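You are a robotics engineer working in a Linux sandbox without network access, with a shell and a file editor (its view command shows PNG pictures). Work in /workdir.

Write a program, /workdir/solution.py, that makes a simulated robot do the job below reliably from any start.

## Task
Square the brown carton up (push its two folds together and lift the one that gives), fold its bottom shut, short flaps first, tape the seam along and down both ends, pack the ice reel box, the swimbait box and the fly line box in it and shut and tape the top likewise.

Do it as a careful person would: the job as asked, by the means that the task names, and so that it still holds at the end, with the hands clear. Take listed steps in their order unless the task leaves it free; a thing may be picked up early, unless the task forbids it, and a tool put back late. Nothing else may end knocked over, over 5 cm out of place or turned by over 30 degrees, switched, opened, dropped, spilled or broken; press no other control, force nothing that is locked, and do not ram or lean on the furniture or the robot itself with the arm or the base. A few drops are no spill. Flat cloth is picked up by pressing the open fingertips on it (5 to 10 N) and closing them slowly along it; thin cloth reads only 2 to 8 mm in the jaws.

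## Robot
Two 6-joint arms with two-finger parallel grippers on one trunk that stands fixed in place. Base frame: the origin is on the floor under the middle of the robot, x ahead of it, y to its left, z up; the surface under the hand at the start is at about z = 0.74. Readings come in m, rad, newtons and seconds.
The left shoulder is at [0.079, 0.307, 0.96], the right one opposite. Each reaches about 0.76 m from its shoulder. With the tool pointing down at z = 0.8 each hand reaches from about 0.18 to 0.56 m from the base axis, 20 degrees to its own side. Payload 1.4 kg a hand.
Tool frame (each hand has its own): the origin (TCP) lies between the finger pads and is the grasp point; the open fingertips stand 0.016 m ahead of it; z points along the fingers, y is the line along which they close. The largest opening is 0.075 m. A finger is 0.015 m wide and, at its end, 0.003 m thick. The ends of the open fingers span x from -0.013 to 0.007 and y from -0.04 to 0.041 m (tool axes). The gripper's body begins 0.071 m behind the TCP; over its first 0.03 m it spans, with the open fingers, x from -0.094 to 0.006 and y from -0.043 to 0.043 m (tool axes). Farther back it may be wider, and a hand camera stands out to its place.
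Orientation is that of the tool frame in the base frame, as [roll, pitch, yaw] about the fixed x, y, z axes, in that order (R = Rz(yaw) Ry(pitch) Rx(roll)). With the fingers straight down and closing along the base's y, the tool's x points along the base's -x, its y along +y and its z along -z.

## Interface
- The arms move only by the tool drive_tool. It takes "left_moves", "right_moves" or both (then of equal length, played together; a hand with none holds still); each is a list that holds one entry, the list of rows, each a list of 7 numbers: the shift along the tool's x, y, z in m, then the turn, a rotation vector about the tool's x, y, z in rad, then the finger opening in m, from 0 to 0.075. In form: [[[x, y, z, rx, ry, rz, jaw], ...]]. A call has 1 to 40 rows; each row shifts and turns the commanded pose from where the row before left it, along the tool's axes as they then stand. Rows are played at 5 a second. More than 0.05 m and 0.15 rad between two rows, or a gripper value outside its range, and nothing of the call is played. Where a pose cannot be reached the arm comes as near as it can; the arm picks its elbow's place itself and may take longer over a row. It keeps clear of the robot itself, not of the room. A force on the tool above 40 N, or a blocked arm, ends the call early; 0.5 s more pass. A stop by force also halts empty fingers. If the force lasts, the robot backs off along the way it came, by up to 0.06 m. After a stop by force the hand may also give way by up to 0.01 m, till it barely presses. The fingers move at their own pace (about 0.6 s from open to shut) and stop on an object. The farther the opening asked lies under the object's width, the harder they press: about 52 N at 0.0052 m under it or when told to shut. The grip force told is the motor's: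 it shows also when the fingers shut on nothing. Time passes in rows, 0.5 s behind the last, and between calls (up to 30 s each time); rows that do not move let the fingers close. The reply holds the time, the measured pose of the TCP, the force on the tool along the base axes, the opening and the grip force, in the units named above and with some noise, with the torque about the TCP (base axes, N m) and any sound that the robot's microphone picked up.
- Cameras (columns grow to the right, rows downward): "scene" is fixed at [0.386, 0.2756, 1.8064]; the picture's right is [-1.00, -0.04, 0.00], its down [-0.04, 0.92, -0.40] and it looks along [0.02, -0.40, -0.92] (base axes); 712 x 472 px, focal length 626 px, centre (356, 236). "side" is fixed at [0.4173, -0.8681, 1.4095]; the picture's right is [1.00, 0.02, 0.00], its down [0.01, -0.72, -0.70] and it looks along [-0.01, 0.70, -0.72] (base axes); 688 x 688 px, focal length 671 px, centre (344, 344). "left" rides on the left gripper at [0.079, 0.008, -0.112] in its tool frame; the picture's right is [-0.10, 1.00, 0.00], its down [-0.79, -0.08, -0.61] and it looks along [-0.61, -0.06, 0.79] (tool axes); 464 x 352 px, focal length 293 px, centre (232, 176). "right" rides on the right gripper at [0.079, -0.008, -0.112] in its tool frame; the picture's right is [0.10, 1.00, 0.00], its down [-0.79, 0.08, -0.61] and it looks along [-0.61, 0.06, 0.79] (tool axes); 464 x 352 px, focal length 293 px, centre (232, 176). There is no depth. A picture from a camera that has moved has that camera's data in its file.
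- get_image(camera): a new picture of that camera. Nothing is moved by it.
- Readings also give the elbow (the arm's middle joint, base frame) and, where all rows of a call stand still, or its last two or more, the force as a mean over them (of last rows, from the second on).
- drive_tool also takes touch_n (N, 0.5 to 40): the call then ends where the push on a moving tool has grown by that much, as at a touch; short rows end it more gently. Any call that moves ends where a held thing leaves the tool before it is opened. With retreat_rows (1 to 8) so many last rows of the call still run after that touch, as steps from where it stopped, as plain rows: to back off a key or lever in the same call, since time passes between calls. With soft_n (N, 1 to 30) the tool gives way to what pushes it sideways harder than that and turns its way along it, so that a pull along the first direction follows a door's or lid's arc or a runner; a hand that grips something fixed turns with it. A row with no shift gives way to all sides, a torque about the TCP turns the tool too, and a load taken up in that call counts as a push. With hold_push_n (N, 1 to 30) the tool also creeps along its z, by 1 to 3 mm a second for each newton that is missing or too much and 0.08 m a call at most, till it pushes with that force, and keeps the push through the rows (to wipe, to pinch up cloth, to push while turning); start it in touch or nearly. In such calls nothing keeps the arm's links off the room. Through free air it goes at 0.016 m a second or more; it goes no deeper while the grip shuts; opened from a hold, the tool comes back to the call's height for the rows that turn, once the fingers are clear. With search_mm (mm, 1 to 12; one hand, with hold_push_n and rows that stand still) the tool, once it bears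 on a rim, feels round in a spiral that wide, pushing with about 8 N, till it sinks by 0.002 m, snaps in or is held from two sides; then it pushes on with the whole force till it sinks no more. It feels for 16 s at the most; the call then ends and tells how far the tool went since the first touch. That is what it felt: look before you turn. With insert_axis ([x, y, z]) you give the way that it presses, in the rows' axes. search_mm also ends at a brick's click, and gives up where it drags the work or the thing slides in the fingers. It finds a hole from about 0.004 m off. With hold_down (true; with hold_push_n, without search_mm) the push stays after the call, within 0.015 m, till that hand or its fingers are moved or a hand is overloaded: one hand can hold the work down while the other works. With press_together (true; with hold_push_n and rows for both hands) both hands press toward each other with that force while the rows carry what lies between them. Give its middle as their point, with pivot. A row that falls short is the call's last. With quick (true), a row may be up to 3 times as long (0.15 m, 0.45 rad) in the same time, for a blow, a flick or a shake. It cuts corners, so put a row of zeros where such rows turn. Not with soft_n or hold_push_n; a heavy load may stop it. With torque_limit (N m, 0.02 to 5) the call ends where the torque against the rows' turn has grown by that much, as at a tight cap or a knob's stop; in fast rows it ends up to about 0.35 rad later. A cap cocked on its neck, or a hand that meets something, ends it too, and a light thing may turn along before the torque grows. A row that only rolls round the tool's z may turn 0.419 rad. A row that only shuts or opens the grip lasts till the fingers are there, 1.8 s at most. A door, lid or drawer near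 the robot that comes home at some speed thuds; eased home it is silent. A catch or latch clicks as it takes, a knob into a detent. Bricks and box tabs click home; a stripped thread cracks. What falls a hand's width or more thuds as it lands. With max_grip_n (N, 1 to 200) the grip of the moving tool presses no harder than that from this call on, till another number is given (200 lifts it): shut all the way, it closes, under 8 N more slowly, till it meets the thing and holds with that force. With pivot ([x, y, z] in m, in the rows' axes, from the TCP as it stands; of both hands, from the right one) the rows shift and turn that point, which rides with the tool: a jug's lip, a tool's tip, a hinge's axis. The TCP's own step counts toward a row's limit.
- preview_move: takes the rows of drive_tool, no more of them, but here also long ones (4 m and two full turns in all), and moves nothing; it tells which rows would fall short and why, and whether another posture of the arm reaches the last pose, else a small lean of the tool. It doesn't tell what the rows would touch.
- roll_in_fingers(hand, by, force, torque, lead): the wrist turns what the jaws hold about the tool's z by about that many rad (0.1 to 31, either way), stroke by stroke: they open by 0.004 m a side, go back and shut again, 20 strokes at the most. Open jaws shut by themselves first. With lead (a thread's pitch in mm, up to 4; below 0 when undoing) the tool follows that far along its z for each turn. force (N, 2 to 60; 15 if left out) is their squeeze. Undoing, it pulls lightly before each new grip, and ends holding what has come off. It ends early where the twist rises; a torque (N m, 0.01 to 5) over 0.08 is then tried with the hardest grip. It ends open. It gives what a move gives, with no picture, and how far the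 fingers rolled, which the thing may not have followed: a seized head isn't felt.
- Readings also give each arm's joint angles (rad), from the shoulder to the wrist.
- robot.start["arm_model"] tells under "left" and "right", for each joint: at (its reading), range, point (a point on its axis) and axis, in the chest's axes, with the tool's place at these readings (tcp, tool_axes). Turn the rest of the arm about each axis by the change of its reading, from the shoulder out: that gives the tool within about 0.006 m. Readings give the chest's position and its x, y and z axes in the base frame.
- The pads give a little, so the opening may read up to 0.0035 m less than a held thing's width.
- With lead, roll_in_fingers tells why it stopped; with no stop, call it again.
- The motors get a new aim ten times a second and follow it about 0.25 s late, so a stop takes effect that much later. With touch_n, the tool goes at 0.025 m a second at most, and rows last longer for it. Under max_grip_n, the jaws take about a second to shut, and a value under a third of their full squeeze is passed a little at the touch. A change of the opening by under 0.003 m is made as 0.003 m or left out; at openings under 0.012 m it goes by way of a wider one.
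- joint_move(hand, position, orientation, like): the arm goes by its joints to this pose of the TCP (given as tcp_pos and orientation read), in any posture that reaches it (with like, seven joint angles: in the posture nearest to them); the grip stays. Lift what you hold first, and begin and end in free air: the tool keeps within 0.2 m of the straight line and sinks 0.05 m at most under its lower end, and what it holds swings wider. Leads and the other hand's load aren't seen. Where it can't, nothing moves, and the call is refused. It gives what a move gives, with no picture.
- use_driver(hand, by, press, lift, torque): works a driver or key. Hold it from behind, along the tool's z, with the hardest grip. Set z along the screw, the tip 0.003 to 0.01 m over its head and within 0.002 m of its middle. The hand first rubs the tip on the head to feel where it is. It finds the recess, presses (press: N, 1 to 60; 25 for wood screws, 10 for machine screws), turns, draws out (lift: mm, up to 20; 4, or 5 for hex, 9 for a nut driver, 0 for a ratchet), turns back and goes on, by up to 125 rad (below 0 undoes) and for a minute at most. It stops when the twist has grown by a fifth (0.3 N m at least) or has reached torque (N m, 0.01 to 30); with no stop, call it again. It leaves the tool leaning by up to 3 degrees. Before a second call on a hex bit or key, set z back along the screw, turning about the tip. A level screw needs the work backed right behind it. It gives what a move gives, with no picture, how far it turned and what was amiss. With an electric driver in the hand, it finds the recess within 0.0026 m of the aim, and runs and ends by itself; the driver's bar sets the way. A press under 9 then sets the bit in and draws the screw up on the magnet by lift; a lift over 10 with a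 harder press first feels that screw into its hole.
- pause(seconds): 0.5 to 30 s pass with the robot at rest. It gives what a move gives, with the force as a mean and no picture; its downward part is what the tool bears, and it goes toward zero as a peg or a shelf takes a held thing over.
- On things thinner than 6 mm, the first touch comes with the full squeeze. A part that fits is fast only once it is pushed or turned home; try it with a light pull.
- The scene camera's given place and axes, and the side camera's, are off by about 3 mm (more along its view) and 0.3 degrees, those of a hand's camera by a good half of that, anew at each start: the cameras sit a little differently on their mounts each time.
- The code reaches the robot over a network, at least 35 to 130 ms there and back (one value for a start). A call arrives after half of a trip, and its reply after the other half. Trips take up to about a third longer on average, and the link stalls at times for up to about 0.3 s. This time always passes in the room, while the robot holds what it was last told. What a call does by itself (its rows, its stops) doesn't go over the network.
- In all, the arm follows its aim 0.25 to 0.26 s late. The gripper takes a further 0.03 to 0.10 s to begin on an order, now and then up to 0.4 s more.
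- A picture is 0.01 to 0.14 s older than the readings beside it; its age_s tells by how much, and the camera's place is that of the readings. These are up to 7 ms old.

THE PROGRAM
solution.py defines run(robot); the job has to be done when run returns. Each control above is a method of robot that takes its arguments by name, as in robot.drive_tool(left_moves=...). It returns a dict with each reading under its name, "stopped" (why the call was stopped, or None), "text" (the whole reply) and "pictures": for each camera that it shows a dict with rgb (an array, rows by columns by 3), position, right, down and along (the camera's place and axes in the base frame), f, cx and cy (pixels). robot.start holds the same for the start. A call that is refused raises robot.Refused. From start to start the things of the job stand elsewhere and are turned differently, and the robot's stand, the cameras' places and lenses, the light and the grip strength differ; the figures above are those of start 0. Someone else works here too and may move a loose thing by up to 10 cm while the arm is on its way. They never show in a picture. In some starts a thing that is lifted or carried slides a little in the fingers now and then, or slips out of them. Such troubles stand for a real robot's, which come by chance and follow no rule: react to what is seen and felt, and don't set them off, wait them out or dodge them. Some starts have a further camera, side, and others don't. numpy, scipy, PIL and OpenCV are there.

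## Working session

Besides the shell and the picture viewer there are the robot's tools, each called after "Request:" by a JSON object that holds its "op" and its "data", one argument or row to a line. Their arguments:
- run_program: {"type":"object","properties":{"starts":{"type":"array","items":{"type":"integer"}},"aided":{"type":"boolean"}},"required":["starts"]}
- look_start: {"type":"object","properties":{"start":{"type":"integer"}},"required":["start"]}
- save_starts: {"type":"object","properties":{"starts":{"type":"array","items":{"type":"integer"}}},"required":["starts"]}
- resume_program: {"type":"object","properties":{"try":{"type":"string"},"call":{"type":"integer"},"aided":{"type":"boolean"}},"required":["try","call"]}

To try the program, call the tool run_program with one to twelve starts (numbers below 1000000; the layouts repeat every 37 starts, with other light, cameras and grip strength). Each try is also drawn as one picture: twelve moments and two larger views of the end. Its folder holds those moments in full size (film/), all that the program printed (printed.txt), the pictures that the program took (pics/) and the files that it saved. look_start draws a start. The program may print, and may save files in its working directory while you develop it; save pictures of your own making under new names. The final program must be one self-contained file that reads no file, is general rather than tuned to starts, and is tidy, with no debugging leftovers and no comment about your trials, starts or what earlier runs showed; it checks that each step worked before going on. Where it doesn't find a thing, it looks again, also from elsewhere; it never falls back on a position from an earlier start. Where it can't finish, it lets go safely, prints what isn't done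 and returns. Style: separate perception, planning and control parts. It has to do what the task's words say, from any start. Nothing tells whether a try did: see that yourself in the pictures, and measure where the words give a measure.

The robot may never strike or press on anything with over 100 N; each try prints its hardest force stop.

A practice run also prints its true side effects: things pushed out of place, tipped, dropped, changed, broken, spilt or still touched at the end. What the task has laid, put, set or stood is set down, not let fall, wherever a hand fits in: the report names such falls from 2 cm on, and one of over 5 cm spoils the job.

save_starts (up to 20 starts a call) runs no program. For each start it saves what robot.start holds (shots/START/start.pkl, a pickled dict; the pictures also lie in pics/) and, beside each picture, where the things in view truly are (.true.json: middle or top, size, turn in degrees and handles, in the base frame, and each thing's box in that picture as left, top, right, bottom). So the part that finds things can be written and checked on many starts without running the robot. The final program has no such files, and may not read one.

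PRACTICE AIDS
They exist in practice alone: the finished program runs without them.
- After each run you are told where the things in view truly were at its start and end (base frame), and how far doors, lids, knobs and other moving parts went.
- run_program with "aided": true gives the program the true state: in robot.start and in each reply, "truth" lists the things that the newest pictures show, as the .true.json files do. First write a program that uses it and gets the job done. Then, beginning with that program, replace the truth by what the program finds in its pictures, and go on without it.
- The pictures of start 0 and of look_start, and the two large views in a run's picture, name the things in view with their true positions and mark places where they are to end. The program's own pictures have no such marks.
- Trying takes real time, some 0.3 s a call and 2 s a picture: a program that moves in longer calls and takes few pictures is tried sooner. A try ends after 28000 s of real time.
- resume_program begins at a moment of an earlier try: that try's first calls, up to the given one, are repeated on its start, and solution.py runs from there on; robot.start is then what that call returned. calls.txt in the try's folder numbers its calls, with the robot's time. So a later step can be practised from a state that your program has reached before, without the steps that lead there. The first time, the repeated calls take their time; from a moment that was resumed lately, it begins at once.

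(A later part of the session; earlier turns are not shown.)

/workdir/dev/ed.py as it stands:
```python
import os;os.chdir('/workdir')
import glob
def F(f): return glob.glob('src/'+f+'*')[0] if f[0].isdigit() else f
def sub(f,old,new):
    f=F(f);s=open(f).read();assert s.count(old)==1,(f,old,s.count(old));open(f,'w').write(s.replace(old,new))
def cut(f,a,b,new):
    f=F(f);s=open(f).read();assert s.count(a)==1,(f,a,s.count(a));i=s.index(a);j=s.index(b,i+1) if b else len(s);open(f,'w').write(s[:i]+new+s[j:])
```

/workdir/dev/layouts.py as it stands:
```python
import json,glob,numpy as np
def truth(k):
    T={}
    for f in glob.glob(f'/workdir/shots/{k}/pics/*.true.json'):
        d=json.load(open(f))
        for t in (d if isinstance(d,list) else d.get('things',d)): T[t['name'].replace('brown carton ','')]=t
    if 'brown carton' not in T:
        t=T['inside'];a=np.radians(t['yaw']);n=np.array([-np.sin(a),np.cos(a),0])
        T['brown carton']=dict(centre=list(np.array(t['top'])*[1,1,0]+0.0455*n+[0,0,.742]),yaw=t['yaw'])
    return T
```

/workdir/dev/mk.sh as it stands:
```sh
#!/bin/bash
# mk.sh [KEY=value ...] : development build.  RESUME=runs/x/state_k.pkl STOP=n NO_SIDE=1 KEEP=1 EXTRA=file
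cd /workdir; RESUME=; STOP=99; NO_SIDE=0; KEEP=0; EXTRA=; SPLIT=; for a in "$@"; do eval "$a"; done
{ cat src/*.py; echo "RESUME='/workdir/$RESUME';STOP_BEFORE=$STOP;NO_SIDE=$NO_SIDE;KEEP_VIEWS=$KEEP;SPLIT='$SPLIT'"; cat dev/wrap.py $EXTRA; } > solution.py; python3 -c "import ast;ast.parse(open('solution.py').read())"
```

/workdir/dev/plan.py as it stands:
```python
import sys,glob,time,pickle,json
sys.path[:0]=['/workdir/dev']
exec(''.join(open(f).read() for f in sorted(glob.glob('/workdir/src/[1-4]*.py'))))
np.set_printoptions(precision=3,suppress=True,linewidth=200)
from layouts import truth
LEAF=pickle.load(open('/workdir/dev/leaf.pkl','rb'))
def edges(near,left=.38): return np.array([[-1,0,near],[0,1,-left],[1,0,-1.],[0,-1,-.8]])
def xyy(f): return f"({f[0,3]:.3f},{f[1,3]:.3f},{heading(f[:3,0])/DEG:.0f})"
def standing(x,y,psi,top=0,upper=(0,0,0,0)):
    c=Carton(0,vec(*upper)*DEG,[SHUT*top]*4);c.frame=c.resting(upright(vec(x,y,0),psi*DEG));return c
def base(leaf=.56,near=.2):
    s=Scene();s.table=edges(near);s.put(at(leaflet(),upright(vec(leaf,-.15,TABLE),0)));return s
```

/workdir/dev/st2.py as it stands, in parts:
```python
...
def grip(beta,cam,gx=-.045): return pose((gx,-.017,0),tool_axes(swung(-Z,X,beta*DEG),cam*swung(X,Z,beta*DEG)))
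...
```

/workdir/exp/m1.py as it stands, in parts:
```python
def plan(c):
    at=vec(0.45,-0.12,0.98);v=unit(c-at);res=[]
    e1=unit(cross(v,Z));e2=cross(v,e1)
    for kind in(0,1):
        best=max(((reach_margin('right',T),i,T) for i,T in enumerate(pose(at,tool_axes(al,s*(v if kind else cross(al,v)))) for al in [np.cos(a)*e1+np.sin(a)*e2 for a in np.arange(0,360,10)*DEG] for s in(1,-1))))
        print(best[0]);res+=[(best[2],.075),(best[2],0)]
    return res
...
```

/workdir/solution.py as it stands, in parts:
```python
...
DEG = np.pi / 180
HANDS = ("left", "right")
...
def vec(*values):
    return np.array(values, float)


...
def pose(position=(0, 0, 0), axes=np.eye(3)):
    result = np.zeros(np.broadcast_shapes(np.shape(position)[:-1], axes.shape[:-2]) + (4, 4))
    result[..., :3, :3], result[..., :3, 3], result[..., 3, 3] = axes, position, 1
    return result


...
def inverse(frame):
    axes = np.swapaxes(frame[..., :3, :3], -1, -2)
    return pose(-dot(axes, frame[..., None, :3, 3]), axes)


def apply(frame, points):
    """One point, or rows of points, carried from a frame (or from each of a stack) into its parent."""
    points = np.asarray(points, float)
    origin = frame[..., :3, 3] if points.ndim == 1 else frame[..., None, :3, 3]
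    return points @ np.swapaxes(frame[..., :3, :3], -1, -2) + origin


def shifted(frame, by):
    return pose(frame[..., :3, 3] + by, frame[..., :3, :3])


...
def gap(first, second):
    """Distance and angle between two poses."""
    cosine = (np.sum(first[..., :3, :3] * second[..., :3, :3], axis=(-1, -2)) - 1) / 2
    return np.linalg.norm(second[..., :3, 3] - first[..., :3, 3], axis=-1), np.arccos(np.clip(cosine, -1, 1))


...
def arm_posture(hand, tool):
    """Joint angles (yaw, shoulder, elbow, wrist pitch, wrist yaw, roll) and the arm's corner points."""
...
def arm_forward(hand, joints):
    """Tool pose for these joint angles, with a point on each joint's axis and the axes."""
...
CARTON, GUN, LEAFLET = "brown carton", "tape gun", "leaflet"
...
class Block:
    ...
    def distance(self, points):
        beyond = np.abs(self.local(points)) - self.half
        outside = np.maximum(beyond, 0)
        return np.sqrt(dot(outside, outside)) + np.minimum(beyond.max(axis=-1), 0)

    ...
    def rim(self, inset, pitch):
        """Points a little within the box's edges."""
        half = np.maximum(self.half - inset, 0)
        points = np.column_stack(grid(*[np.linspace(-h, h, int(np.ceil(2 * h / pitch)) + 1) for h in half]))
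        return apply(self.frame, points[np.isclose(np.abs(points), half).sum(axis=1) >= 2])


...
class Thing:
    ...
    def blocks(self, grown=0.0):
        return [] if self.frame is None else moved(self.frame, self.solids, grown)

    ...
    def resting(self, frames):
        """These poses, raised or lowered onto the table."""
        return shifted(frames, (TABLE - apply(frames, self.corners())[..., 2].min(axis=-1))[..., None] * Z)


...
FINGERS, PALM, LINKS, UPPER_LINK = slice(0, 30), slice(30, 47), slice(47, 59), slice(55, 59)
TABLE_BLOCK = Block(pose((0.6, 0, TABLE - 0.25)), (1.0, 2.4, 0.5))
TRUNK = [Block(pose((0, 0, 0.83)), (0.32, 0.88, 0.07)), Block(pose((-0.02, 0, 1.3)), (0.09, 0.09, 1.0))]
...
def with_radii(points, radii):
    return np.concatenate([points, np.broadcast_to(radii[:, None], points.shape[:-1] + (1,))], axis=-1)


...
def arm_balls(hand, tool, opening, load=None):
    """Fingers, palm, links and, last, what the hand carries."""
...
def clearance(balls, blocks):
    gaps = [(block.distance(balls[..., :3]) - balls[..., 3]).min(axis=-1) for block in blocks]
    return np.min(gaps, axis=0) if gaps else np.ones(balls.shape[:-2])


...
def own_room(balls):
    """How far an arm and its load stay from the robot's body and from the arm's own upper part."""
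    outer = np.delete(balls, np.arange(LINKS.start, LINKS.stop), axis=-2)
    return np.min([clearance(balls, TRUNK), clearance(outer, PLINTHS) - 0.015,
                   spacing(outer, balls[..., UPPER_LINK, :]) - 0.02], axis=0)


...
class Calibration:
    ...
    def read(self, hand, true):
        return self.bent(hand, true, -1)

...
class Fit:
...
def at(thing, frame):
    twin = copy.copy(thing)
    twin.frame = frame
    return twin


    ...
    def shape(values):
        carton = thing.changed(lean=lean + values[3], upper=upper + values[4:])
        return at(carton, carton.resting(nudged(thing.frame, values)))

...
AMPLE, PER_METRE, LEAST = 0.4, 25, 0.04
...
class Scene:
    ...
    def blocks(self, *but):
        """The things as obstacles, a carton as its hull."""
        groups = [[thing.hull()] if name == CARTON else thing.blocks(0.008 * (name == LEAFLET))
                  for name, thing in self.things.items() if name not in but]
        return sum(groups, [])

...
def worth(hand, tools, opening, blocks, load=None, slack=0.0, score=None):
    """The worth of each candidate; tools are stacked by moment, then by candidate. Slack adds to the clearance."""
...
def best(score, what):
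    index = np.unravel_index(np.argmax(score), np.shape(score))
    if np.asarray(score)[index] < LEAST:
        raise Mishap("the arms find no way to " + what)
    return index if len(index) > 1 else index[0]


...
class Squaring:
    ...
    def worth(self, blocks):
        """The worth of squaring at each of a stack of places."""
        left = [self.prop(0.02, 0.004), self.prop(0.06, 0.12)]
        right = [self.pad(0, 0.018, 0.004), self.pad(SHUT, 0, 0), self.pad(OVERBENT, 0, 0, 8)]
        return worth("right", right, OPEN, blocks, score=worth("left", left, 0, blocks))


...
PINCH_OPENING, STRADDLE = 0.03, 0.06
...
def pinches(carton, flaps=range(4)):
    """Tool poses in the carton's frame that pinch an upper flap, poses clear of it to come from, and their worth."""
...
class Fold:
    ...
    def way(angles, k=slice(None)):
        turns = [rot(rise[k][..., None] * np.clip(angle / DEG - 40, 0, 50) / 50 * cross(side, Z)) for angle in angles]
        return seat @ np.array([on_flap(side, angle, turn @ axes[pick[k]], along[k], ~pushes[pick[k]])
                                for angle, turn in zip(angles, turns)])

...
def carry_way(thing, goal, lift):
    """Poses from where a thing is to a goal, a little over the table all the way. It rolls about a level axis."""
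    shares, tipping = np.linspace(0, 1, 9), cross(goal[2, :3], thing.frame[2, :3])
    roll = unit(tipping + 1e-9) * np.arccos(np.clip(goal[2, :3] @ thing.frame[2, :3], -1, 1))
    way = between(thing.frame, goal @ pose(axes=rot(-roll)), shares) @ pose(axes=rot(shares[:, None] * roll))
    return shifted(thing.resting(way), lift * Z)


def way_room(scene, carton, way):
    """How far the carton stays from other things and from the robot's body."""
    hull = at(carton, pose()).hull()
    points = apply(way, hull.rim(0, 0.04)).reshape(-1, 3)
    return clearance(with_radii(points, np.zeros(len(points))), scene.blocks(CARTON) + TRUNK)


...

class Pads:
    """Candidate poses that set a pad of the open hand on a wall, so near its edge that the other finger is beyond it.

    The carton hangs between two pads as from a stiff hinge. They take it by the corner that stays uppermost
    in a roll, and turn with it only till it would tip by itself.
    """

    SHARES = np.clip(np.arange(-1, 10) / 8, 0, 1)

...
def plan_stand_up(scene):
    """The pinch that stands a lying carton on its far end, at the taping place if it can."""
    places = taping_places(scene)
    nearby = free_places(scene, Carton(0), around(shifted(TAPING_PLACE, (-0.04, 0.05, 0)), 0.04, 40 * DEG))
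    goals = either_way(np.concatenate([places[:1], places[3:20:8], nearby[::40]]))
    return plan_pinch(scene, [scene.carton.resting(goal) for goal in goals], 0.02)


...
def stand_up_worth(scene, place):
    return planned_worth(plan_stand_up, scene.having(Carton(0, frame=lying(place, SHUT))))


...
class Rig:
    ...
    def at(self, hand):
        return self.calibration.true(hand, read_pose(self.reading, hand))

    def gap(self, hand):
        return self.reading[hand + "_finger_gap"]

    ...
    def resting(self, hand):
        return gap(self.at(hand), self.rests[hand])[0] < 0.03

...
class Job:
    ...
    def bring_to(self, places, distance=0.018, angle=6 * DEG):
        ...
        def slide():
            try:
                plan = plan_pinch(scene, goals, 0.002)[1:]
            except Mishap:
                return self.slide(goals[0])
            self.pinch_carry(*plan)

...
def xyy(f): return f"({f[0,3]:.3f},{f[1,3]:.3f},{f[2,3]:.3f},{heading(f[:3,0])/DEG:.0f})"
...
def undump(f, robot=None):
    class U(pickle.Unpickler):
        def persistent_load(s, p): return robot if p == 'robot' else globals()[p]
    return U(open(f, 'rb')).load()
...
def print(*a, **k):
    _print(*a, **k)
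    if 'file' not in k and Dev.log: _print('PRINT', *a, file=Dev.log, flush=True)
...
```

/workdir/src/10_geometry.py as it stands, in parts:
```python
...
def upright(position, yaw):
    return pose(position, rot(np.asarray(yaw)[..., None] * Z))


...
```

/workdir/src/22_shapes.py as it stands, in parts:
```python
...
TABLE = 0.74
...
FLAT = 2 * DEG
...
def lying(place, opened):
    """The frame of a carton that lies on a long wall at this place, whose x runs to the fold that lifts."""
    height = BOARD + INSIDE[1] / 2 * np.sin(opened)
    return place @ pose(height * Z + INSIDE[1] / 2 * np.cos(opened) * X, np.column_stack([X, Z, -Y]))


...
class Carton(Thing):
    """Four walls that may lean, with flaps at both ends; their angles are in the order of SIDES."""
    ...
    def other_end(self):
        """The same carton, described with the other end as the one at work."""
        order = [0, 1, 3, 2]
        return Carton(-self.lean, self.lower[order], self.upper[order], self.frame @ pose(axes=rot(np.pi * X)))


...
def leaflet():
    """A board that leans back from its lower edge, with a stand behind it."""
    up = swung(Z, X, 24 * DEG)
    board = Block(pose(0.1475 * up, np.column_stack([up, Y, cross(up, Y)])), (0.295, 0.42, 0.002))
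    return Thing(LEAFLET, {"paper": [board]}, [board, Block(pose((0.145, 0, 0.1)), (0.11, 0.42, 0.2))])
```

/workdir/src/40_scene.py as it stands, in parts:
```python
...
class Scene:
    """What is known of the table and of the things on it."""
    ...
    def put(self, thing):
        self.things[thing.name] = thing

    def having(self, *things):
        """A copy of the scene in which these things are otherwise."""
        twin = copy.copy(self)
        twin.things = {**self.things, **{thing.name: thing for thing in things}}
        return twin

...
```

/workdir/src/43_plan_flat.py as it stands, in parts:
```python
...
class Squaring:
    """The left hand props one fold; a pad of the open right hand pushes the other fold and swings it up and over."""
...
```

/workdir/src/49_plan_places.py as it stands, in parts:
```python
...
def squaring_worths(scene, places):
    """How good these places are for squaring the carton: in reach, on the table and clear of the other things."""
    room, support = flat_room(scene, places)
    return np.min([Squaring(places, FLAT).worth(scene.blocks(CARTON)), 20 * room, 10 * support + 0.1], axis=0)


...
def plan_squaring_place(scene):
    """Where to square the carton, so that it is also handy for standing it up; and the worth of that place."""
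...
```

```bash
cd /workdir; cat src/32_finding.py src/62_lookout.py
```

```text
# ----------------------------------------------------------------------------------------------
# Perception: calibration, and finding the things
# ----------------------------------------------------------------------------------------------

JOINT_DOUBT = vec(0.5, 1.0, 1.0, 2.0, 2.0, 3.0) * DEG
MOUNT_DOUBT = vec(*[0.0018] * 3, *[0.2 * DEG] * 3)
FIXED_DOUBT = vec(0.003, 0.003, 0.006, *[0.3 * DEG] * 3)
PLACE_DOUBT = vec(0.03, 0.03, 0.3)
GRIP_DOUBT = vec(0.008, 0.001, 0.008, 0.5 * DEG, 8 * DEG, 0.5 * DEG)
NARROWING = (0.024, 0.012, 0.006, 0.003, 0.003)


def read_pose(reading, hand):
    return pose(reading[hand + "_tcp_pos"], Rotation.from_euler("xyz", reading[hand + "_orientation"]).as_matrix())


def nudged(frame, values):
    """A pose slid along the table and turned about its own place."""
    return shifted(turned(frame, values[2] * Z, frame[:3, 3]), (values[0], values[1], 0))


class Calibration:
    """What lies between the told poses of hands and cameras and the true ones."""

    def __init__(self, start):
        self.cameras = list(start["pictures"])
        self.mounts = {hand: inverse(read_pose(start, hand)) @ camera_frame(start["pictures"][hand]) for hand in HANDS}
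        self.doubt = np.concatenate([JOINT_DOUBT] * 2 + [MOUNT_DOUBT if c in HANDS else FIXED_DOUBT for c in self.cameras])
        self.values = np.zeros(len(self.doubt))

    def bent(self, hand, tool, sense):
        offsets = self.values.reshape(-1, 6)[HANDS.index(hand)]
        return bent(hand, tool, sense * (offsets + sag(hand, tool))) @ inverse(bent(hand, tool, 0)) @ tool

    def true(self, hand, read):
        return self.bent(hand, read, 1)

    def read(self, hand, true):
        return self.bent(hand, true, -1)

    def camera(self, camera, given):
        if camera in HANDS:
            given = self.true(camera, given @ inverse(self.mounts[camera])) @ self.mounts[camera]
        error = self.values.reshape(-1, 6)[2 + self.cameras.index(camera)]
        return given @ pose(error[:3], rot(error[3:]))

    def fit(self, views, carton, hiding):
        """Fit all errors, and the carton's place, to its outline in many views."""
        start, values = carton.frame, np.append(self.values, np.zeros(3))

        def misses(trial):
            self.values, carton.frame = trial[:-3], nudged(start, trial[-3:])
            blocks = carton.blocks()
            for view in views:
                view.frame = self.camera(view.camera, view.given)
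            return np.concatenate([line.misses(blocks) for line in lines])

        for within in (0.036, 0.024) + NARROWING:
            lines = [Outline(view, carton.blocks(), hiding).search("card", within) for view in views]
            weights = 0.05 * np.concatenate([line.weights for line in lines])
            values = adjust(misses, weights, values, np.append(self.doubt, PLACE_DOUBT), within / 3)
            misses(values)
        return Fit(carton, *agreement(lines, carton.blocks()))


class Fit:
    """A thing as fitted to some views: how many points of its outline they show, and what share lie on edges."""

    def __init__(self, thing, hits, shown):
        self.thing, self.hits, self.shown, self.share = thing, hits, shown, hits / max(shown, 1)
        self.merit = hits * self.share


def best_fit(fits):
    return max(fits, key=lambda fit: fit.merit)


def at(thing, frame):
    twin = copy.copy(thing)
    twin.frame = frame
    return twin


def variants(thing, holder=None):
    """The thing as a function of the values that pictures can correct, and how far each may be off."""
    if holder is not None:
        seat = inverse(holder) @ thing.frame
        return lambda values: at(thing, holder @ pose(values[:3], rot(values[3:6])) @ seat), GRIP_DOUBT
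    if not isinstance(thing, Carton) or thing.is_flat():
        return lambda values: at(thing, nudged(thing.frame, values)), PLACE_DOUBT

    unbent, braced = np.abs(thing.upper) < 12 * DEG, max(*thing.upper[:2], *thing.lower[:2]) > 80 * DEG
    lean, upper = thing.lean * (not braced), thing.upper * ~unbent

    def shape(values):
        carton = thing.changed(lean=lean + values[3], upper=upper + values[4:])
        return at(carton, carton.resting(nudged(thing.frame, values)))

    loose = np.select([unbent, np.abs(upper - SHUT) < 12 * DEG], [2, 1], 8) if thing.stands() else np.ones(4)
    return shape, np.concatenate([PLACE_DOUBT, np.append(2 if braced else 5 if thing.stands() else 20, loose) * DEG])


def refined(views, thing, hiding, narrowing=NARROWING, holder=None, adrift=None):
    """Fit a thing to the views from nearby: on the table, or in the fingers of a tool at the holder's pose.

    One of the views may be adrift: its camera's place is then fitted too, so that it tells only how the thing is turned.
    """
    shape, spread = variants(thing, holder)
    spread, anchor = np.append(spread, [0.02] * 3 * bool(adrift)), adrift and adrift.frame
    values = np.zeros(len(spread))
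    (colour, _), = thing.parts.items()

    def seen(trial):
        if adrift:
            adrift.frame = shifted(anchor, trial[-3:])
        variant = shape(trial)
        return moved(variant.frame, variant.parts[colour])

    def misses(trial):
        blocks = seen(trial)
        return np.concatenate([line.misses(blocks) for line in lines])

    for within in narrowing:
        blocks, screens = seen(values), moved(shape(values).frame, thing.screens)
        lines = [Outline(view, blocks, hiding + screens).search(colour, within) for view in views]
        weights = np.concatenate([line.weights * (0.15 if line.view.camera in HANDS else 0.1) for line in lines])
        values = adjust(misses, weights, values, spread, within / 3)
    return Fit(shape(values), *agreement(lines, seen(values)))


def board_edges(boards):
    """Points along the side edges and the far edge of boards, each with the direction that leaves the board there."""
    across, along = np.linspace(-0.92, 0.92, 12), np.linspace(-0.3, 0.9, 5)
    points = np.vstack([X + across[:, None] * Y] + [along[:, None] * X + side * Y for side in (-1, 1)])
    outward = np.repeat([X, -Y, Y], [len(across), len(along), len(along)], axis=0)
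    return (np.array([apply(board.frame, points * board.half) for board in boards]),
            np.array([outward @ board.frame[:3, :3].T for board in boards]))


def edge_evidence(view, points, outward, hiding):
    """How plainly card ends at each of these points: from a little below zero to one, and zero out of sight."""
    contrast = 0
    for offset in (0.003, 0.006):
        inside, outside = (view.project(points + sense * offset * outward) for sense in (-1, 1))
        shade = np.log(sample(view.light, inside) / sample(view.light, outside))
        card = sample(view.like("card"), inside)
        contrast += card * np.minimum(2.5 * np.abs(shade) + 1 - sample(view.like("card"), outside), 1) - 0.3 * (1 - card)
    return (contrast / 2 - 0.15) * view.clear_to(points - 0.004 * outward, hiding) * view.clear_to(points + 0.006 * outward, ())


def with_flap_read(views, carton, index, hiding):
    """The carton with an upper flap at the angle at which it explains most edges that nothing else explains."""
    angles = np.arange(-10, 121 if index in SHORTS else 91, 2) * DEG
    flaps = moved(carton.seat(index), [flap(SIDES[index], angle) for angle in angles])
    others = carton.without_flap(index)
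    own, rest = board_edges(flaps), board_edges([board for board in others if board.half[0] < FLAP / 1.9])
    score = -2.0 * np.minimum(np.abs(angles - carton.upper[index]), 1)
    for view in views:
        weight = 1 if view.camera in HANDS else 0.5
        score += weight * edge_evidence(view, *own, hiding + others).sum(axis=1)
        taken = np.maximum(edge_evidence(view, *rest, hiding + others), 0)
        score -= [weight * np.sum(taken * board.hides(view.frame[:3, 3], rest[0] - 0.004 * rest[1])) for board in flaps]
    return carton.folded([index], angles[np.argmax(ndimage.gaussian_filter1d(score, 1))])


def likeliest(views, thing, frames, inset, pitch, count=1):
    """Those of many poses at which the thing's edges lie best within its colour."""
    (colour, blocks), = thing.parts.items()
    points = np.vstack([block.rim(inset, pitch) for block in blocks])
    points = points[np.unique(np.rint(points / (0.7 * pitch)), axis=0, return_index=True)[1]]
    votes = [(view, view.free * np.minimum(2.5 * cv2.blur(view.like(colour), (3, 3)) - 1, 1)) for view in views]
    scores = np.concatenate([sum(view.lookup(vote, view.project(apply(part, points))).sum(axis=-1) for view, vote in votes)
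                             for part in np.array_split(frames, len(frames) // 2000 + 1)])
    chosen = []
    for _ in range(count):
        chosen.append(frames[scores.argmax()])
        distance, angle = gap(frames, chosen[-1])
        scores[(distance < 0.04) & (angle < 25 * DEG)] = -np.inf
    return chosen


def scattered(frame, spots, turns):
    """A pose moved to each spot on the table and turned by each angle."""
    spot, turn = grid(np.arange(len(spots)), turns)
    return upright(np.column_stack([spots[spot], np.full(len(spot), frame[2, 3])]), turn) @ pose(axes=frame[:3, :3])


def spots_in(xs, ys, pitch):
    return np.column_stack(grid(np.arange(*xs, pitch), np.arange(*ys, pitch)))


def spots_with(views, colour, height, count):
    """The spots above the table at which the views agree best on this colour."""
    spots = spots_in((0.1, 0.9), (-0.85, 0.6), 0.008)
    points = np.column_stack([spots, np.full(len(spots), height)])
    votes = sum(view.lookup(view.free * (cv2.blur(view.like(colour), (5, 5)) - 0.2), view.project(points))
                for view in views)
    best = np.argsort(-votes)[:count]
    return spots[best[votes[best] > 0.2]]


def guesses(views, thing, attitudes):
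    """A few likely poses of a thing anywhere on the table, resting in one of these attitudes."""
    (colour, blocks), = thing.parts.items()
    found = []
    for axes in attitudes:
        frame = thing.resting(pose(axes=axes))
        if colour == "card":
            frames = scattered(frame, spots_in((0.2, 0.66), (-0.5, 0.3), 0.015), np.arange(-90, 90, 6) * DEG)
            found += likeliest(views, thing, frames, 0.008, 0.06, count=3)
        elif colour == "paper":
            frames = scattered(frame, spots_in((0.45, 0.9), (-0.45, 0.2), 0.012), np.arange(-28, 29, 4) * DEG)
            found += likeliest(views, thing, frames, 0.007, 0.03, count=3)
        elif len(spots := spots_with(views, colour, TABLE + 0.03, 150)):
            frames = scattered(frame, spots, np.arange(0, 360, 10) * DEG)
            frames = shifted(frames, (frames[:, :3, 3] - apply(frames, blocks[0].frame[:3, 3])) * (1, 1, 0))
            found += likeliest(views, thing, frames, 0.004, 0.012, count=3)
    return [at(thing, frame) for frame in found]


def roll_evidence(views, gun):
    """How much of the place of the gun's roll has the colours of tape and hub."""
    points = apply(gun.frame, ROLL + 0.045 * swung(X, Y, np.arange(12) * np.pi / 6))
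    return np.mean([sample(np.maximum(view.like("tape"), view.like("red")), view.project(points)) * view.clear_to(points, ())
                    for view in views])


def find(views, thing, attitudes, hiding):
    """The best fit of a thing anywhere on the table."""
    fits = [refined(views, guess, hiding, NARROWING[thing.name in ITEMS:]) for guess in guesses(views, thing, attitudes)]
    for fit in fits if thing.name == GUN else ():
        fit.merit *= roll_evidence(views, fit.thing)
    return best_fit(fits or [Fit(thing, 0, 0)])


def resting_attitudes(thing):
    """The ways in which a thing may lie on the table."""
    if thing.name in ITEMS:
        return [np.eye(3), rot(SHUT * X), rot(SHUT * Y)]
    if thing.name == GUN:
        return [np.eye(3), rot(np.pi * X), *GUN_ON_EDGE]
    if thing.is_flat():
        return [thing.frame[:3, :3]]
    return [np.eye(3), rot(SHUT * X), rot(np.pi * X)]


def nearest_twin(thing, frame):
    """Of a thing's poses that look alike, the one that is turned least from this frame."""
    if thing.name == GUN or gap(thing.frame, frame)[1] < SHUT:
        return thing
    twin = at(thing, nudged(thing.frame, (0, 0, np.pi)))
    if thing.name == CARTON and not thing.is_flat():
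        twin = thing.half_turned()
    return min(thing, twin, key=lambda other: gap(other.frame, frame)[1])


def right_way_round(views, carton):
    """The flat carton or its half turn, whichever has the slots of its upper layer on dark lines."""
    def darkness(twin):
        along, end, across = grid(np.linspace(0.065, 0.115, 8), [-1, 1], np.linspace(-0.012, 0.012, 17))
        points = apply(twin.place(), np.column_stack([0.04 + across, end * along, np.full(len(end), 0.01)]))
        total = 0
        for view in views:
            light = sample(view.light, view.project(points)).reshape(-1, 17)
            seen = view.clear_to(points, ()).reshape(-1, 17).all(axis=1)
            total += np.sum(seen * (np.median(light, axis=1) - light.min(axis=1) - 0.2))
        return total

    return max(carton, at(carton, nudged(carton.frame, (0, 0, np.pi))), key=darkness)


def find_table(views):
    """The outline of the part of the table that the views show."""
    xs, ys = np.arange(0.0, 1.0, 0.01), np.arange(-1.0, 0.8, 0.01)
    points = np.column_stack(grid(xs, ys, [TABLE]))
    votes = sum(view.lookup(view.free * (view.like("table") - 0.3), view.project(points)) for view in views)
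    patches, count = ndimage.label(ndimage.binary_opening(votes.reshape(len(xs), -1) > 0.2, iterations=2))
    sizes = np.bincount(patches.ravel(), minlength=2)[1:]
    table = np.isin(patches, 1 + np.flatnonzero(sizes > 0.15 * sizes.max())).ravel()
    return ConvexHull(points[table, :2]).equations if count else None


# ----------------------------------------------------------------------------------------------
# Control: taking pictures and keeping the scene up to date
# ----------------------------------------------------------------------------------------------

SEARCH_SPOTS = (("right", 0.43, -0.5), ("left", 0.45, 0.2), ("left", 0.62, 0.1), ("right", 0.45, -0.2),
                ("left", 0.3, 0.1), ("right", 0.3, -0.45), ("left", 0.45, 0.38), ("right", 0.55, -0.62),
                ("right", 0.65, -0.2))
SURE, FAIR, FEW_POINTS = 0.7, 0.35, 25


class Lookout:
    def __init__(self, rig):
        self.rig, self.scene = rig, rig.scene
        self.fixed = [camera for camera in rig.calibration.cameras if camera not in HANDS]

    def views(self, *hands):
        """New pictures from the fixed cameras and from these hands where they are."""
        return [self.rig.view(camera) for camera in self.fixed + list(hands)]

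    def look(self, hand, points, **wishes):
        """Take a hand's camera to where it sees the points."""
        rig = self.rig
        rig.travel(hand, plan_look(self.scene, hand, rig.calibration.mounts[hand], rig.at(hand), rig.balls(OTHER[hand]),
                                   points, **wishes))
        return rig.view(hand)

    def look_over(self, hand, x, y):
        return self.look(hand, np.column_stack(grid(x + vec(-0.12, 0, 0.12), y + vec(-0.13, 0, 0.13), [TABLE])),
                         distance=0.4)

    def survey(self):
        """Calibrate hands and cameras on the flat carton, and find everything."""
        rig, scene = self.rig, self.scene
        scene.put(at(Thing(LEAFLET, {}, [Block(pose((0.8, -0.1, 0.88)), (0.56, 1.0, 0.3))]), pose()))
        views = [rig.view(camera, picture) for camera, picture in rig.reading["pictures"].items()]
        rig.rest(*HANDS)
        views += self.views()
        flat = Carton(frame=lying(upright(TABLE * Z, -SHUT), FLAT))
        for spots in np.array_split(np.arange(len(SEARCH_SPOTS)), 4):
            views += [self.look_over(*SEARCH_SPOTS[k]) for k in spots[:2]]
            rough = [view for view in views if view.camera not in HANDS]
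            fits = [refined(rough, guess, TRUNK) for guess in guesses(views, flat, [flat.frame[:3, :3]])]
            scene.put(best_fit(fits).thing)
            for hand in HANDS:
                rig.rest(OTHER[hand])
                earlier = []
                for _ in range(5):
                    views.append(self.look(hand, scene.carton.hull().rim(0, 0.13), unlike=earlier, distance=0.36))
                    earlier.append(rig.at(hand))
            rig.rest(*HANDS)
            if rig.calibration.fit(views, scene.carton, TRUNK + PLINTHS).share > FAIR:
                break
        else:
            raise Stuck(f"the {CARTON} is nowhere to be seen")
        scene.put(right_way_round(views, scene.carton))
        scene.table = find_table(views)
        del scene.things[LEAFLET]
        for thing in [leaflet(), tape_gun(), *map(item, ITEMS)]:
            scene.put(self.search([thing], [np.eye(3)], views))

    def search(self, shapes, attitudes, views):
        """Find a thing anywhere; where these views don't show it, look from elsewhere."""
        name = shapes[0].name
        for hand, x, y in [(None, 0, 0), ("neither", 0, 0), *SEARCH_SPOTS]:
            if hand == "neither":
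                self.rig.rest(*HANDS)
                views = [view for view in views if view.camera in HANDS] + self.views()
            elif hand in self.rig.held:
                continue
            elif hand:
                views = views + [self.look_over(hand, x, y)]
            fit = best_fit(find(views, shape, attitudes, self.scene.hiding(name)) for shape in shapes)
            if fit.hits >= FEW_POINTS and fit.share >= FAIR * (0.6 if name == LEAFLET else 1):
                return fit.thing
        raise Stuck(f"the {name} is nowhere to be seen")

    def glance(self, name, views, *other_shapes):
        """Correct a thing's pose by these views. Gives False if they show that it is gone."""
        shapes, hiding = [self.scene.things[name], *other_shapes], self.scene.hiding(name)
        fit = best_fit(refined(views, shape, hiding) for shape in shapes)
        if fit.shown < FEW_POINTS:
            return True
        if fit.share < SURE:
            fit = best_fit([fit] + [find(views, shape, [shape.frame[:3, :3]], hiding) for shape in shapes])
        if fit.share >= FAIR:
            self.scene.put(nearest_twin(fit.thing, shapes[0].frame))
        return fit.share >= FAIR

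    def locate(self, name, views, *other_shapes):
        """Correct a thing's pose by these views, or find it anew if it is not there."""
        if not self.glance(name, views, *other_shapes):
            self.find_anew(name, views, *other_shapes)
        return self.scene.things[name]

    def find_anew(self, name, views, *other_shapes):
        thing = self.scene.things[name]
        self.scene.put(nearest_twin(self.search([thing, *other_shapes], resting_attitudes(thing), views), thing.frame))

    def inspect(self, name, hands=None, *other_shapes):
        """Locate a thing with a hand's camera brought to look at it."""
        shapes = (self.scene.things[name], *other_shapes) if other_shapes else ()
        self.glance(name, self.views(), *other_shapes)
        thing = self.scene.things[name]
        points = apply(thing.frame, thing.corners())
        hands = hands or [max(set(HANDS) - set(self.rig.held), key=lambda hand: SIDE[hand] * points[:, 1].mean())]
        return self.locate(name, [self.look(hand, points) for hand in hands] + self.views(), *shapes)

    def inspect_load(self, hand, from_aside=False):
        """Find out how a thing sits in a hand's fingers; from aside, the other hand's camera sees how it is tilted."""
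        rig, (name, _), other = self.rig, self.rig.held[hand], OTHER[hand]
        thing, tool, aside = self.scene.things[name], rig.at(hand), []
        if from_aside:
            aside = [self.look(other, apply(thing.frame, thing.solids[0].corners()), distance=0.28,
                               facing=tool[:3, 1] * np.sign(tool[:3, 1] @ (ARM_BASE[other] - tool[:3, 3])))]
        fit = refined(aside + self.views(hand), thing, self.scene.hiding(name), NARROWING, tool, *aside)
        if fit.share < FAIR:
            raise Mishap(f"the {name} has shifted in the fingers")
        self.scene.put(fit.thing)
        rig.held[hand] = name, inverse(fit.thing.frame) @ tool
        return rig.held[hand][1]

    def inspect_flaps(self, hand, flaps=(), angle=0):
        """Locate the standing carton and read its upper flaps, of which some may have been folded by this hand."""
        scene, before = self.scene, self.scene.carton.upper
        self.glance(CARTON, self.views(hand), scene.carton.folded(flaps, angle))
        scene.put(scene.carton.changed(upper=before))
        frame = scene.carton.rightward().frame
        points = apply(frame, np.column_stack(grid((-0.11, 0, 0.11), (-0.07, 0.07), [LID])))
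        views = [self.look(eye, points, facing=unit(Z - 0.7 * SIDE[eye] * frame[:3, 0]), distance=0.27)
                 for eye in (hand, OTHER[hand]) if eye not in self.rig.held] + self.views()
        carton = self.locate(CARTON, views, scene.carton.folded(flaps, angle))
        self.read_flaps(views, (*flaps, *LONGS, *(SHORTS if carton.upper[list(LONGS)].max() < 20 * DEG else ())))

    def read_flaps(self, views, flaps):
        """Read the angles of these upper flaps. Gives the least of them."""
        carton, hiding = self.scene.carton, self.scene.hiding(CARTON)
        for index in flaps:
            carton = with_flap_read(views, carton, index, hiding)
        self.scene.put(refined(views, carton, hiding, NARROWING[2:]).thing)
        return self.scene.carton.upper[list(flaps)].min()

    def sees_inside(self, hand, name):
        """Whether a box shows within the open carton, from where the hand is or else from right above."""
        carton, (colour, _) = self.scene.carton, ITEMS[name]
        if not carton.stands() or carton.lower.min() < 80 * DEG:
            return False
        points = apply(carton.frame, np.column_stack(grid(np.arange(-9, 10) / 100, np.arange(-6, 7) / 100, [0])))

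        def shows(view):
            view.chroma -= TINT_IN_CARTON
            return np.sum(view.clear_to(points, carton.blocks()) & (sample(view.like(colour), view.project(points)) > 0.5)) > 8

        return shows(self.rig.view(hand)) or any(
            shows(self.look(hand, points[::7], facing=unit(Z + 0.3 * carton.frame[:3, :3] @ side))) for side in SIDES)

    def inspect_tape(self):
        """Whether the long flaps stay shut, and tape lies along the seam and down both ends."""
        carton, views = self.scene.carton, []
        for hand, end in (("right", X), ("left", -X)):
            points = apply(carton.frame, [ON_END * end + LID * Z, ON_END * end - 0.01 * Z, LID * Z])
            views.append(self.look(hand, points, facing=carton.frame[:3, :3] @ unit(end + 0.6 * Z), distance=0.26))
        views += self.views()
        self.locate(CARTON, views)
        return self.read_flaps(views, LONGS) > 80 * DEG
```

```bash
cd /workdir; grep -n "plan_pinch\|carry_way\|way_room\|pinches(" src/*.py | cut -c1-150; python3 - <<'E'
exec(open('dev/ed.py').read())
cut('45','def way_room(','class Pads:','''def way_room(scene, carton, ways):
    """How far the carton stays from other things and from the robot's body, on one way or on each of several."""
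    points = apply(ways, at(carton, pose()).hull().rim(0, 0.04))
    return clearance(with_radii(points, np.zeros(points.shape[-2])), scene.blocks(CARTON) + TRUNK).min(axis=0)


def sliding_ways(hand, carton, grips, goal):
    """For each grip, the carton's way along the table."""
    return np.repeat(carry_way(carton, goal, 0.002)[:, None], len(grips), axis=1)


def swinging_ways(hand, carton, grips, goal, lift=0.04):
    """For each grip, a way through the air on which the arm's joints turn evenly."""
    ends = [arm_posture(hand, shifted(frame, lift * Z) @ grips)[0] for frame in (carton.frame, goal)]
    ways = arm_forward(hand, np.linspace(*ends, 17))[0] @ inverse(grips)
    return shifted(carton.resting(ways), lift * Z)


def pinch_worths(scene, hand, grips, hovers, score):
    """The worth of coming to each of these grips."""
    halfway = shifted(grips, (hovers - grips)[:, :3, 3] / 2)
    return worth(hand, [grips, halfway, hovers], PINCH_OPENING, scene.blocks(CARTON) + [TABLE_BLOCK], score=score)


def plan_pinch(scene, goals, ways_to=sliding_ways):
    """The worth, the hand, its grip on an upper flap, where it comes from, and the carton's way to one of the goals.

    The first goals are preferred.
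    """
    carton, plans = scene.carton, []
    all_grips, all_hovers, fits = pinches(carton)
    hull, leeway = at(carton, pose()).hull(), max(0.01 - way_room(scene, carton, carton.frame[None]), 0)
    for hand in HANDS:
        first = pinch_worths(scene, hand, carton.frame @ all_grips, carton.frame @ all_hovers, fits)
        good = np.argsort(-first)[:min(np.sum(first > LEAST), 400)]
        for rank, goal in enumerate(goals if len(good) else ()):
            ends = pinch_worths(scene, hand, goal @ all_grips[good], goal @ all_hovers[good], first[good])
            order = np.argsort(-ends)[:40]
            grips, hovers = all_grips[good[order]], all_hovers[good[order]]
            ways = ways_to(hand, carton, grips, goal)
            links = arm_balls(hand, ways @ grips, 0)[..., LINKS, :]
            from_links = (hull.distance(apply(inverse(ways), links[..., :3])) - links[..., 3]).min(axis=(0, 2))
            room = np.minimum(way_room(scene, carton, ways[::2]) + leeway, from_links - 0.004)
            score = worth(hand, ways[::2] @ grips, 0.01, scene.blocks(CARTON) + [TABLE_BLOCK],
                          score=np.minimum(ends[order], PER_METRE * room))
            k = score.argmax()
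            plans.append((score[k] - 0.002 * rank, hand, grips[k], hovers[k], np.concatenate([ways[:, k], goal[None]])))
    return plans[best(vec(0, *[plan[0] for plan in plans]), "move the carton") - 1]


''')
sub('49',"for goal in goals], 0.02)","for goal in goals], swinging_ways)")
sub('70',"plan_pinch(scene, goals, 0.002)","plan_pinch(scene, goals)")
sub('25',"np.min([clearance(balls, TRUNK), ","np.min([clearance(balls, TRUNK) - 0.004, ")
E
dev/mk.sh; cat > /tmp/a.py <<'E'
exec(open('solution.py').read())
import time
for r in (1,3,4,5,0,2):
    job=undump(f'runs/074_start{r}/state_4.pkl')[0]; sc=job.scene; t=time.time()
    try: w,hand,grip,hover,way=plan_stand_up(sc); print(r,xyy(sc.carton.frame),f'{w:.2f}',hand,xyy(way[-1]),grip[:3,3],f'{time.time()-t:.1f}s', 'top z', way[:,2,3].max().round(3), 'turn',(gap(way[:-1],way[1:])[1].sum()/DEG).round(), stand_up_worth(sc,job.squaring_place))
    except Mishap as e: print(r,xyy(sc.carton.frame),e)
E
python3 /tmp/a.py
```

```text
src/44_plan_flaps.py:16:def pinches(carton, flaps=range(4)):
src/45_plan_carry.py:5:def carry_way(thing, goal, lift):
src/45_plan_carry.py:13:def way_room(scene, carton, way):
src/45_plan_carry.py:20:def plan_pinch(scene, goals, lift):
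src/45_plan_carry.py:26:    all_grips, all_hovers, fits = pinches(carton)
src/45_plan_carry.py:33:            way = carry_way(carton, goal, lift)
src/45_plan_carry.py:34:            room = way_room(scene, carton, way) - min(way_room(scene, carton, way[:1]) - 0.01, 0)
src/45_plan_carry.py:92:        way = np.concatenate([carton.frame[None], carry_way(carton, goals[rank], 0.008), goals[rank][None]])
src/45_plan_carry.py:93:        room = PER_METRE * way_room(scene, carton, way[2:])
src/49_plan_places.py:45:    return plan_pinch(scene, [scene.carton.resting(goal) for goal in goals], 0.02)
src/70_job.py:208:                plan = plan_pinch(scene, goals, 0.002)[1:]
1 (0.409,-0.100,0.819,-106) 0.26 right (0.425,-0.190,0.867,135) [-0.114 -0.017  0.102] 1.6s top z 0.954 turn 139.0 0.2496125871460667
3 (0.415,-0.088,0.819,-105) 0.24 right (0.425,-0.190,0.867,135) [-0.11   0.014  0.093] 1.4s top z 0.954 turn 139.0 0.234450685637989
4 (0.397,-0.077,0.818,-96) the arms find no way to move the carton
5 (0.380,-0.057,0.818,-107) 0.08 right (0.425,-0.160,0.867,135) [-0.109  0.015  0.102] 1.2s top z 0.95 turn 139.0 0
0 (0.401,-0.093,0.818,-103) 0.14 right (0.425,-0.190,0.867,135) [-0.109  0.015  0.102] 1.1s top z 0.951 turn 141.0 0.2416125871460667
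2 (0.406,-0.088,0.819,-105) 0.25 right (0.425,-0.190,0.867,135) [-0.112 -0.001  0.102] 1.3s top z 0.952 turn 140.0 0.2416125871460667
```

```bash
cd /workdir; cat > dev/st28.py <<'E'
exec(open('/workdir/dev/plan.py').read())
from multiprocessing import Pool
def first(sc,place):
    c=Carton(-7*DEG,frame=lying(place,83*DEG)); s=sc.having(c); G,H,f=pinches(c,[1])
    return pinch_worths(s,'right',c.frame@G,c.frame@H,f).max()
def row(a):
    yaw,x=a; sc=base(.7,.15); o=f'yaw{yaw} x{x:.2f} '
    for y in (-.15,-.12,-.09,-.06,-.03,0):
        p=upright(vec(x,y,TABLE),yaw*DEG)
        o+=f" | {max(Squaring(p[None],FLAT).worth([])[0],-.1):+.2f} {max(first(sc,shifted(p,-.015*p[:3,0]*-1)),-.1):+.2f}"
    return o
with Pool(2) as p:
    for o in p.imap(row,[(yaw,x) for yaw in (-100,-105,-110,-115,-120) for x in (.37,.39,.41,.43,.45)]): print(o)
for k in (13,31,2,27,7,26,5,4,0): print(k, LEAF[k] if not isinstance(LEAF[k],np.ndarray) or LEAF[k].ndim<2 else xyy(LEAF[k]))
E
python3 dev/st28.py
```

```text
yaw-100 x0.37  | +0.34 -0.10 | +0.36 -0.10 | +0.37 -0.10 | +0.36 -0.10 | +0.34 -0.10 | +0.32 -0.00
yaw-100 x0.39  | +0.33 +0.04 | +0.35 +0.04 | +0.35 +0.04 | +0.34 +0.04 | +0.32 +0.04 | +0.29 +0.04
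yaw-100 x0.41  | +0.32 +0.13 | +0.33 +0.13 | +0.33 +0.13 | +0.31 +0.13 | +0.29 +0.13 | +0.26 +0.13
yaw-100 x0.43  | +0.31 +0.10 | +0.31 +0.15 | +0.30 +0.19 | +0.29 +0.20 | +0.26 +0.21 | +0.21 +0.22
yaw-100 x0.45  | +0.26 +0.04 | +0.27 +0.09 | +0.26 +0.14 | +0.25 +0.18 | +0.21 +0.20 | -0.10 +0.22
yaw-105 x0.37  | +0.35 -0.05 | +0.34 -0.05 | +0.33 -0.00 | +0.32 -0.01 | +0.30 -0.00 | +0.28 -0.01
yaw-105 x0.39  | +0.31 +0.10 | +0.31 +0.10 | +0.30 +0.10 | +0.29 +0.10 | +0.28 +0.10 | +0.26 +0.10
yaw-105 x0.41  | +0.27 +0.21 | +0.27 +0.23 | +0.27 +0.23 | +0.26 +0.23 | +0.25 +0.23 | +0.23 +0.23
yaw-105 x0.43  | +0.21 +0.19 | +0.22 +0.20 | +0.22 +0.22 | +0.22 +0.24 | +0.21 +0.25 | +0.18 +0.26
yaw-105 x0.45  | -0.10 +0.15 | -0.10 +0.20 | +0.07 +0.21 | +0.09 +0.23 | +0.07 +0.24 | -0.10 +0.26
yaw-110 x0.37  | +0.17 +0.04 | +0.17 +0.04 | +0.17 +0.04 | +0.17 +0.04 | +0.17 +0.04 | +0.17 +0.04
yaw-110 x0.39  | +0.23 +0.13 | +0.24 +0.13 | +0.23 +0.13 | +0.23 +0.13 | +0.22 +0.13 | +0.20 +0.13
yaw-110 x0.41  | -0.07 +0.24 | +0.14 +0.26 | +0.16 +0.26 | +0.15 +0.26 | +0.13 +0.26 | +0.10 +0.26
yaw-110 x0.43  | -0.10 +0.24 | -0.10 +0.26 | -0.10 +0.28 | -0.10 +0.29 | -0.06 +0.30 | -0.08 +0.30
yaw-110 x0.45  | -0.10 +0.23 | -0.10 +0.25 | -0.10 +0.27 | -0.10 +0.28 | -0.10 +0.30 | -0.10 +0.31
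yaw-115 x0.37  | +0.02 +0.12 | +0.02 +0.12 | +0.02 +0.12 | +0.02 +0.12 | +0.02 +0.12 | +0.02 +0.12
yaw-115 x0.39  | -0.10 +0.25 | -0.08 +0.25 | +0.04 +0.25 | +0.06 +0.25 | +0.05 +0.25 | +0.03 +0.23
yaw-115 x0.41  | -0.10 +0.28 | -0.10 +0.29 | -0.10 +0.30 | -0.10 +0.30 | -0.10 +0.30 | -0.10 +0.25
yaw-115 x0.43  | -0.10 +0.30 | -0.10 +0.30 | -0.10 +0.31 | -0.10 +0.33 | -0.10 +0.30 | -0.10 +0.30
yaw-115 x0.45  | -0.10 +0.28 | -0.10 +0.31 | -0.10 +0.31 | -0.10 +0.33 | -0.10 +0.32 | -0.10 +0.31
yaw-120 x0.37  | -0.10 +0.18 | -0.10 +0.18 | -0.10 +0.18 | -0.05 +0.18 | -0.03 +0.18 | -0.04 +0.10
yaw-120 x0.39  | -0.10 +0.30 | -0.10 +0.30 | -0.10 +0.30 | -0.10 +0.30 | -0.10 +0.25 | -0.10 +0.13
yaw-120 x0.41  | -0.10 +0.34 | -0.10 +0.35 | -0.10 +0.31 | -0.10 +0.30 | -0.10 +0.28 | -0.10 +0.22
yaw-120 x0.43  | -0.10 +0.34 | -0.10 +0.36 | -0.10 +0.35 | -0.10 +0.35 | -0.10 +0.30 | -0.10 +0.21
yaw-120 x0.45  | -0.10 +0.32 | -0.10 +0.34 | -0.10 +0.36 | -0.10 +0.35 | -0.10 +0.30 | -0.10 -0.06
13 (np.float64(0.5540000000000002), np.float64(-0.10999999999999976), np.float64(-0.017453292519943292))
31 (np.float64(0.5630000000000002), np.float64(-0.1549999999999998), np.float64(-0.12217304763960307))
2 (np.float64(0.5930000000000002), np.float64(-0.22999999999999987), np.float64(-0.13962634015954636))
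27 (np.float64(0.5930000000000002), np.float64(-0.19199999999999984), np.float64(0.12217304763960307))
7 (np.float64(0.5990000000000002), np.float64(-0.23399999999999987), np.float64(0.17453292519943298))
26 (np.float64(0.5990000000000002), np.float64(-0.23399999999999987), np.float64(-0.13962634015954636))
5 (np.float64(0.6260000000000002), np.float64(-0.0509999999999997), np.float64(-0.03490658503988659))
4 (np.float64(0.6290000000000002), np.float64(-0.24099999999999988), np.float64(0.3490658503988659))
0 (np.float64(0.6320000000000002), np.float64(-0.2789999999999999), np.float64(0.2792526803190927))
```

```bash
cd /workdir; cat > /tmp/a.py <<'E'
exec(open('/workdir/dev/plan.py').read())
for leaf,x,y,yaw in ((.554,.37,-.07,-105),(.554,.37,-.07,-95),(.554,.35,-.07,-100),(.6,.39,-.08,-96),(.7,.41,-.08,-92),(.7,.45,-.08,-92)):
    sc=base(leaf,.15); p=upright(vec(x,y,TABLE),yaw*DEG); c=Carton(-7*DEG,frame=lying(p,83*DEG)); o=f'{leaf,x,y,yaw}'
    for nm,cc in (('near',c),('far',c.other_end())):
        s=sc.having(cc)
        for k in range(4):
            G,H,f=pinches(cc,[k])
            for h in HANDS:
                w=pinch_worths(s,h,cc.frame@G,cc.frame@H,f).max()
                if w>0: o+=f' {nm}{k}{h[0]}:{w:.2f}'
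    print(o)
from layouts import truth
for k in (13,31,2,27,7,26,5,4):
    x,y,a=LEAF[k]; sc=Scene(); sc.table=edges(.2); sc.put(at(leaflet(),upright(vec(x,y,TABLE),a))); t=time.time()
    p,w=plan_squaring_place(sc); print(k,xyy(p),w,squaring_worths(sc,p[None]),time.time()-t)
E
python3 /tmp/a.py
```

```text
(0.554, 0.37, -0.07, -105)
(0.554, 0.37, -0.07, -95)
(0.554, 0.35, -0.07, -100)
(0.6, 0.39, -0.08, -96) near1r:0.01
(0.7, 0.41, -0.08, -92) near1r:0.09
(0.7, 0.45, -0.08, -92) near0l:0.09 near1r:0.01
13 (0.380,-0.060,-109) 0.12262666679535485 [0.258] 12.123186349868774
31 (0.410,-0.060,-105) 0.25847020726219877 [0.258] 1.2099125385284424
2 (0.410,-0.060,-105) 0.25847020726219877 [0.258] 1.2815146446228027
27 (0.395,-0.060,-109) 0.23125674488135362 [0.231] 5.692837238311768
7 (0.410,-0.060,-101) 0.239426136734728 [0.239] 1.3677430152893066
26 (0.410,-0.060,-105) 0.25847020726219877 [0.258] 1.4796018600463867
5 (0.410,-0.060,-105) 0.25847020726219877 [0.258] 1.4141929149627686
4 (0.410,-0.045,-105) 0.23992689464126138 [0.24] 1.3206655979156494
```

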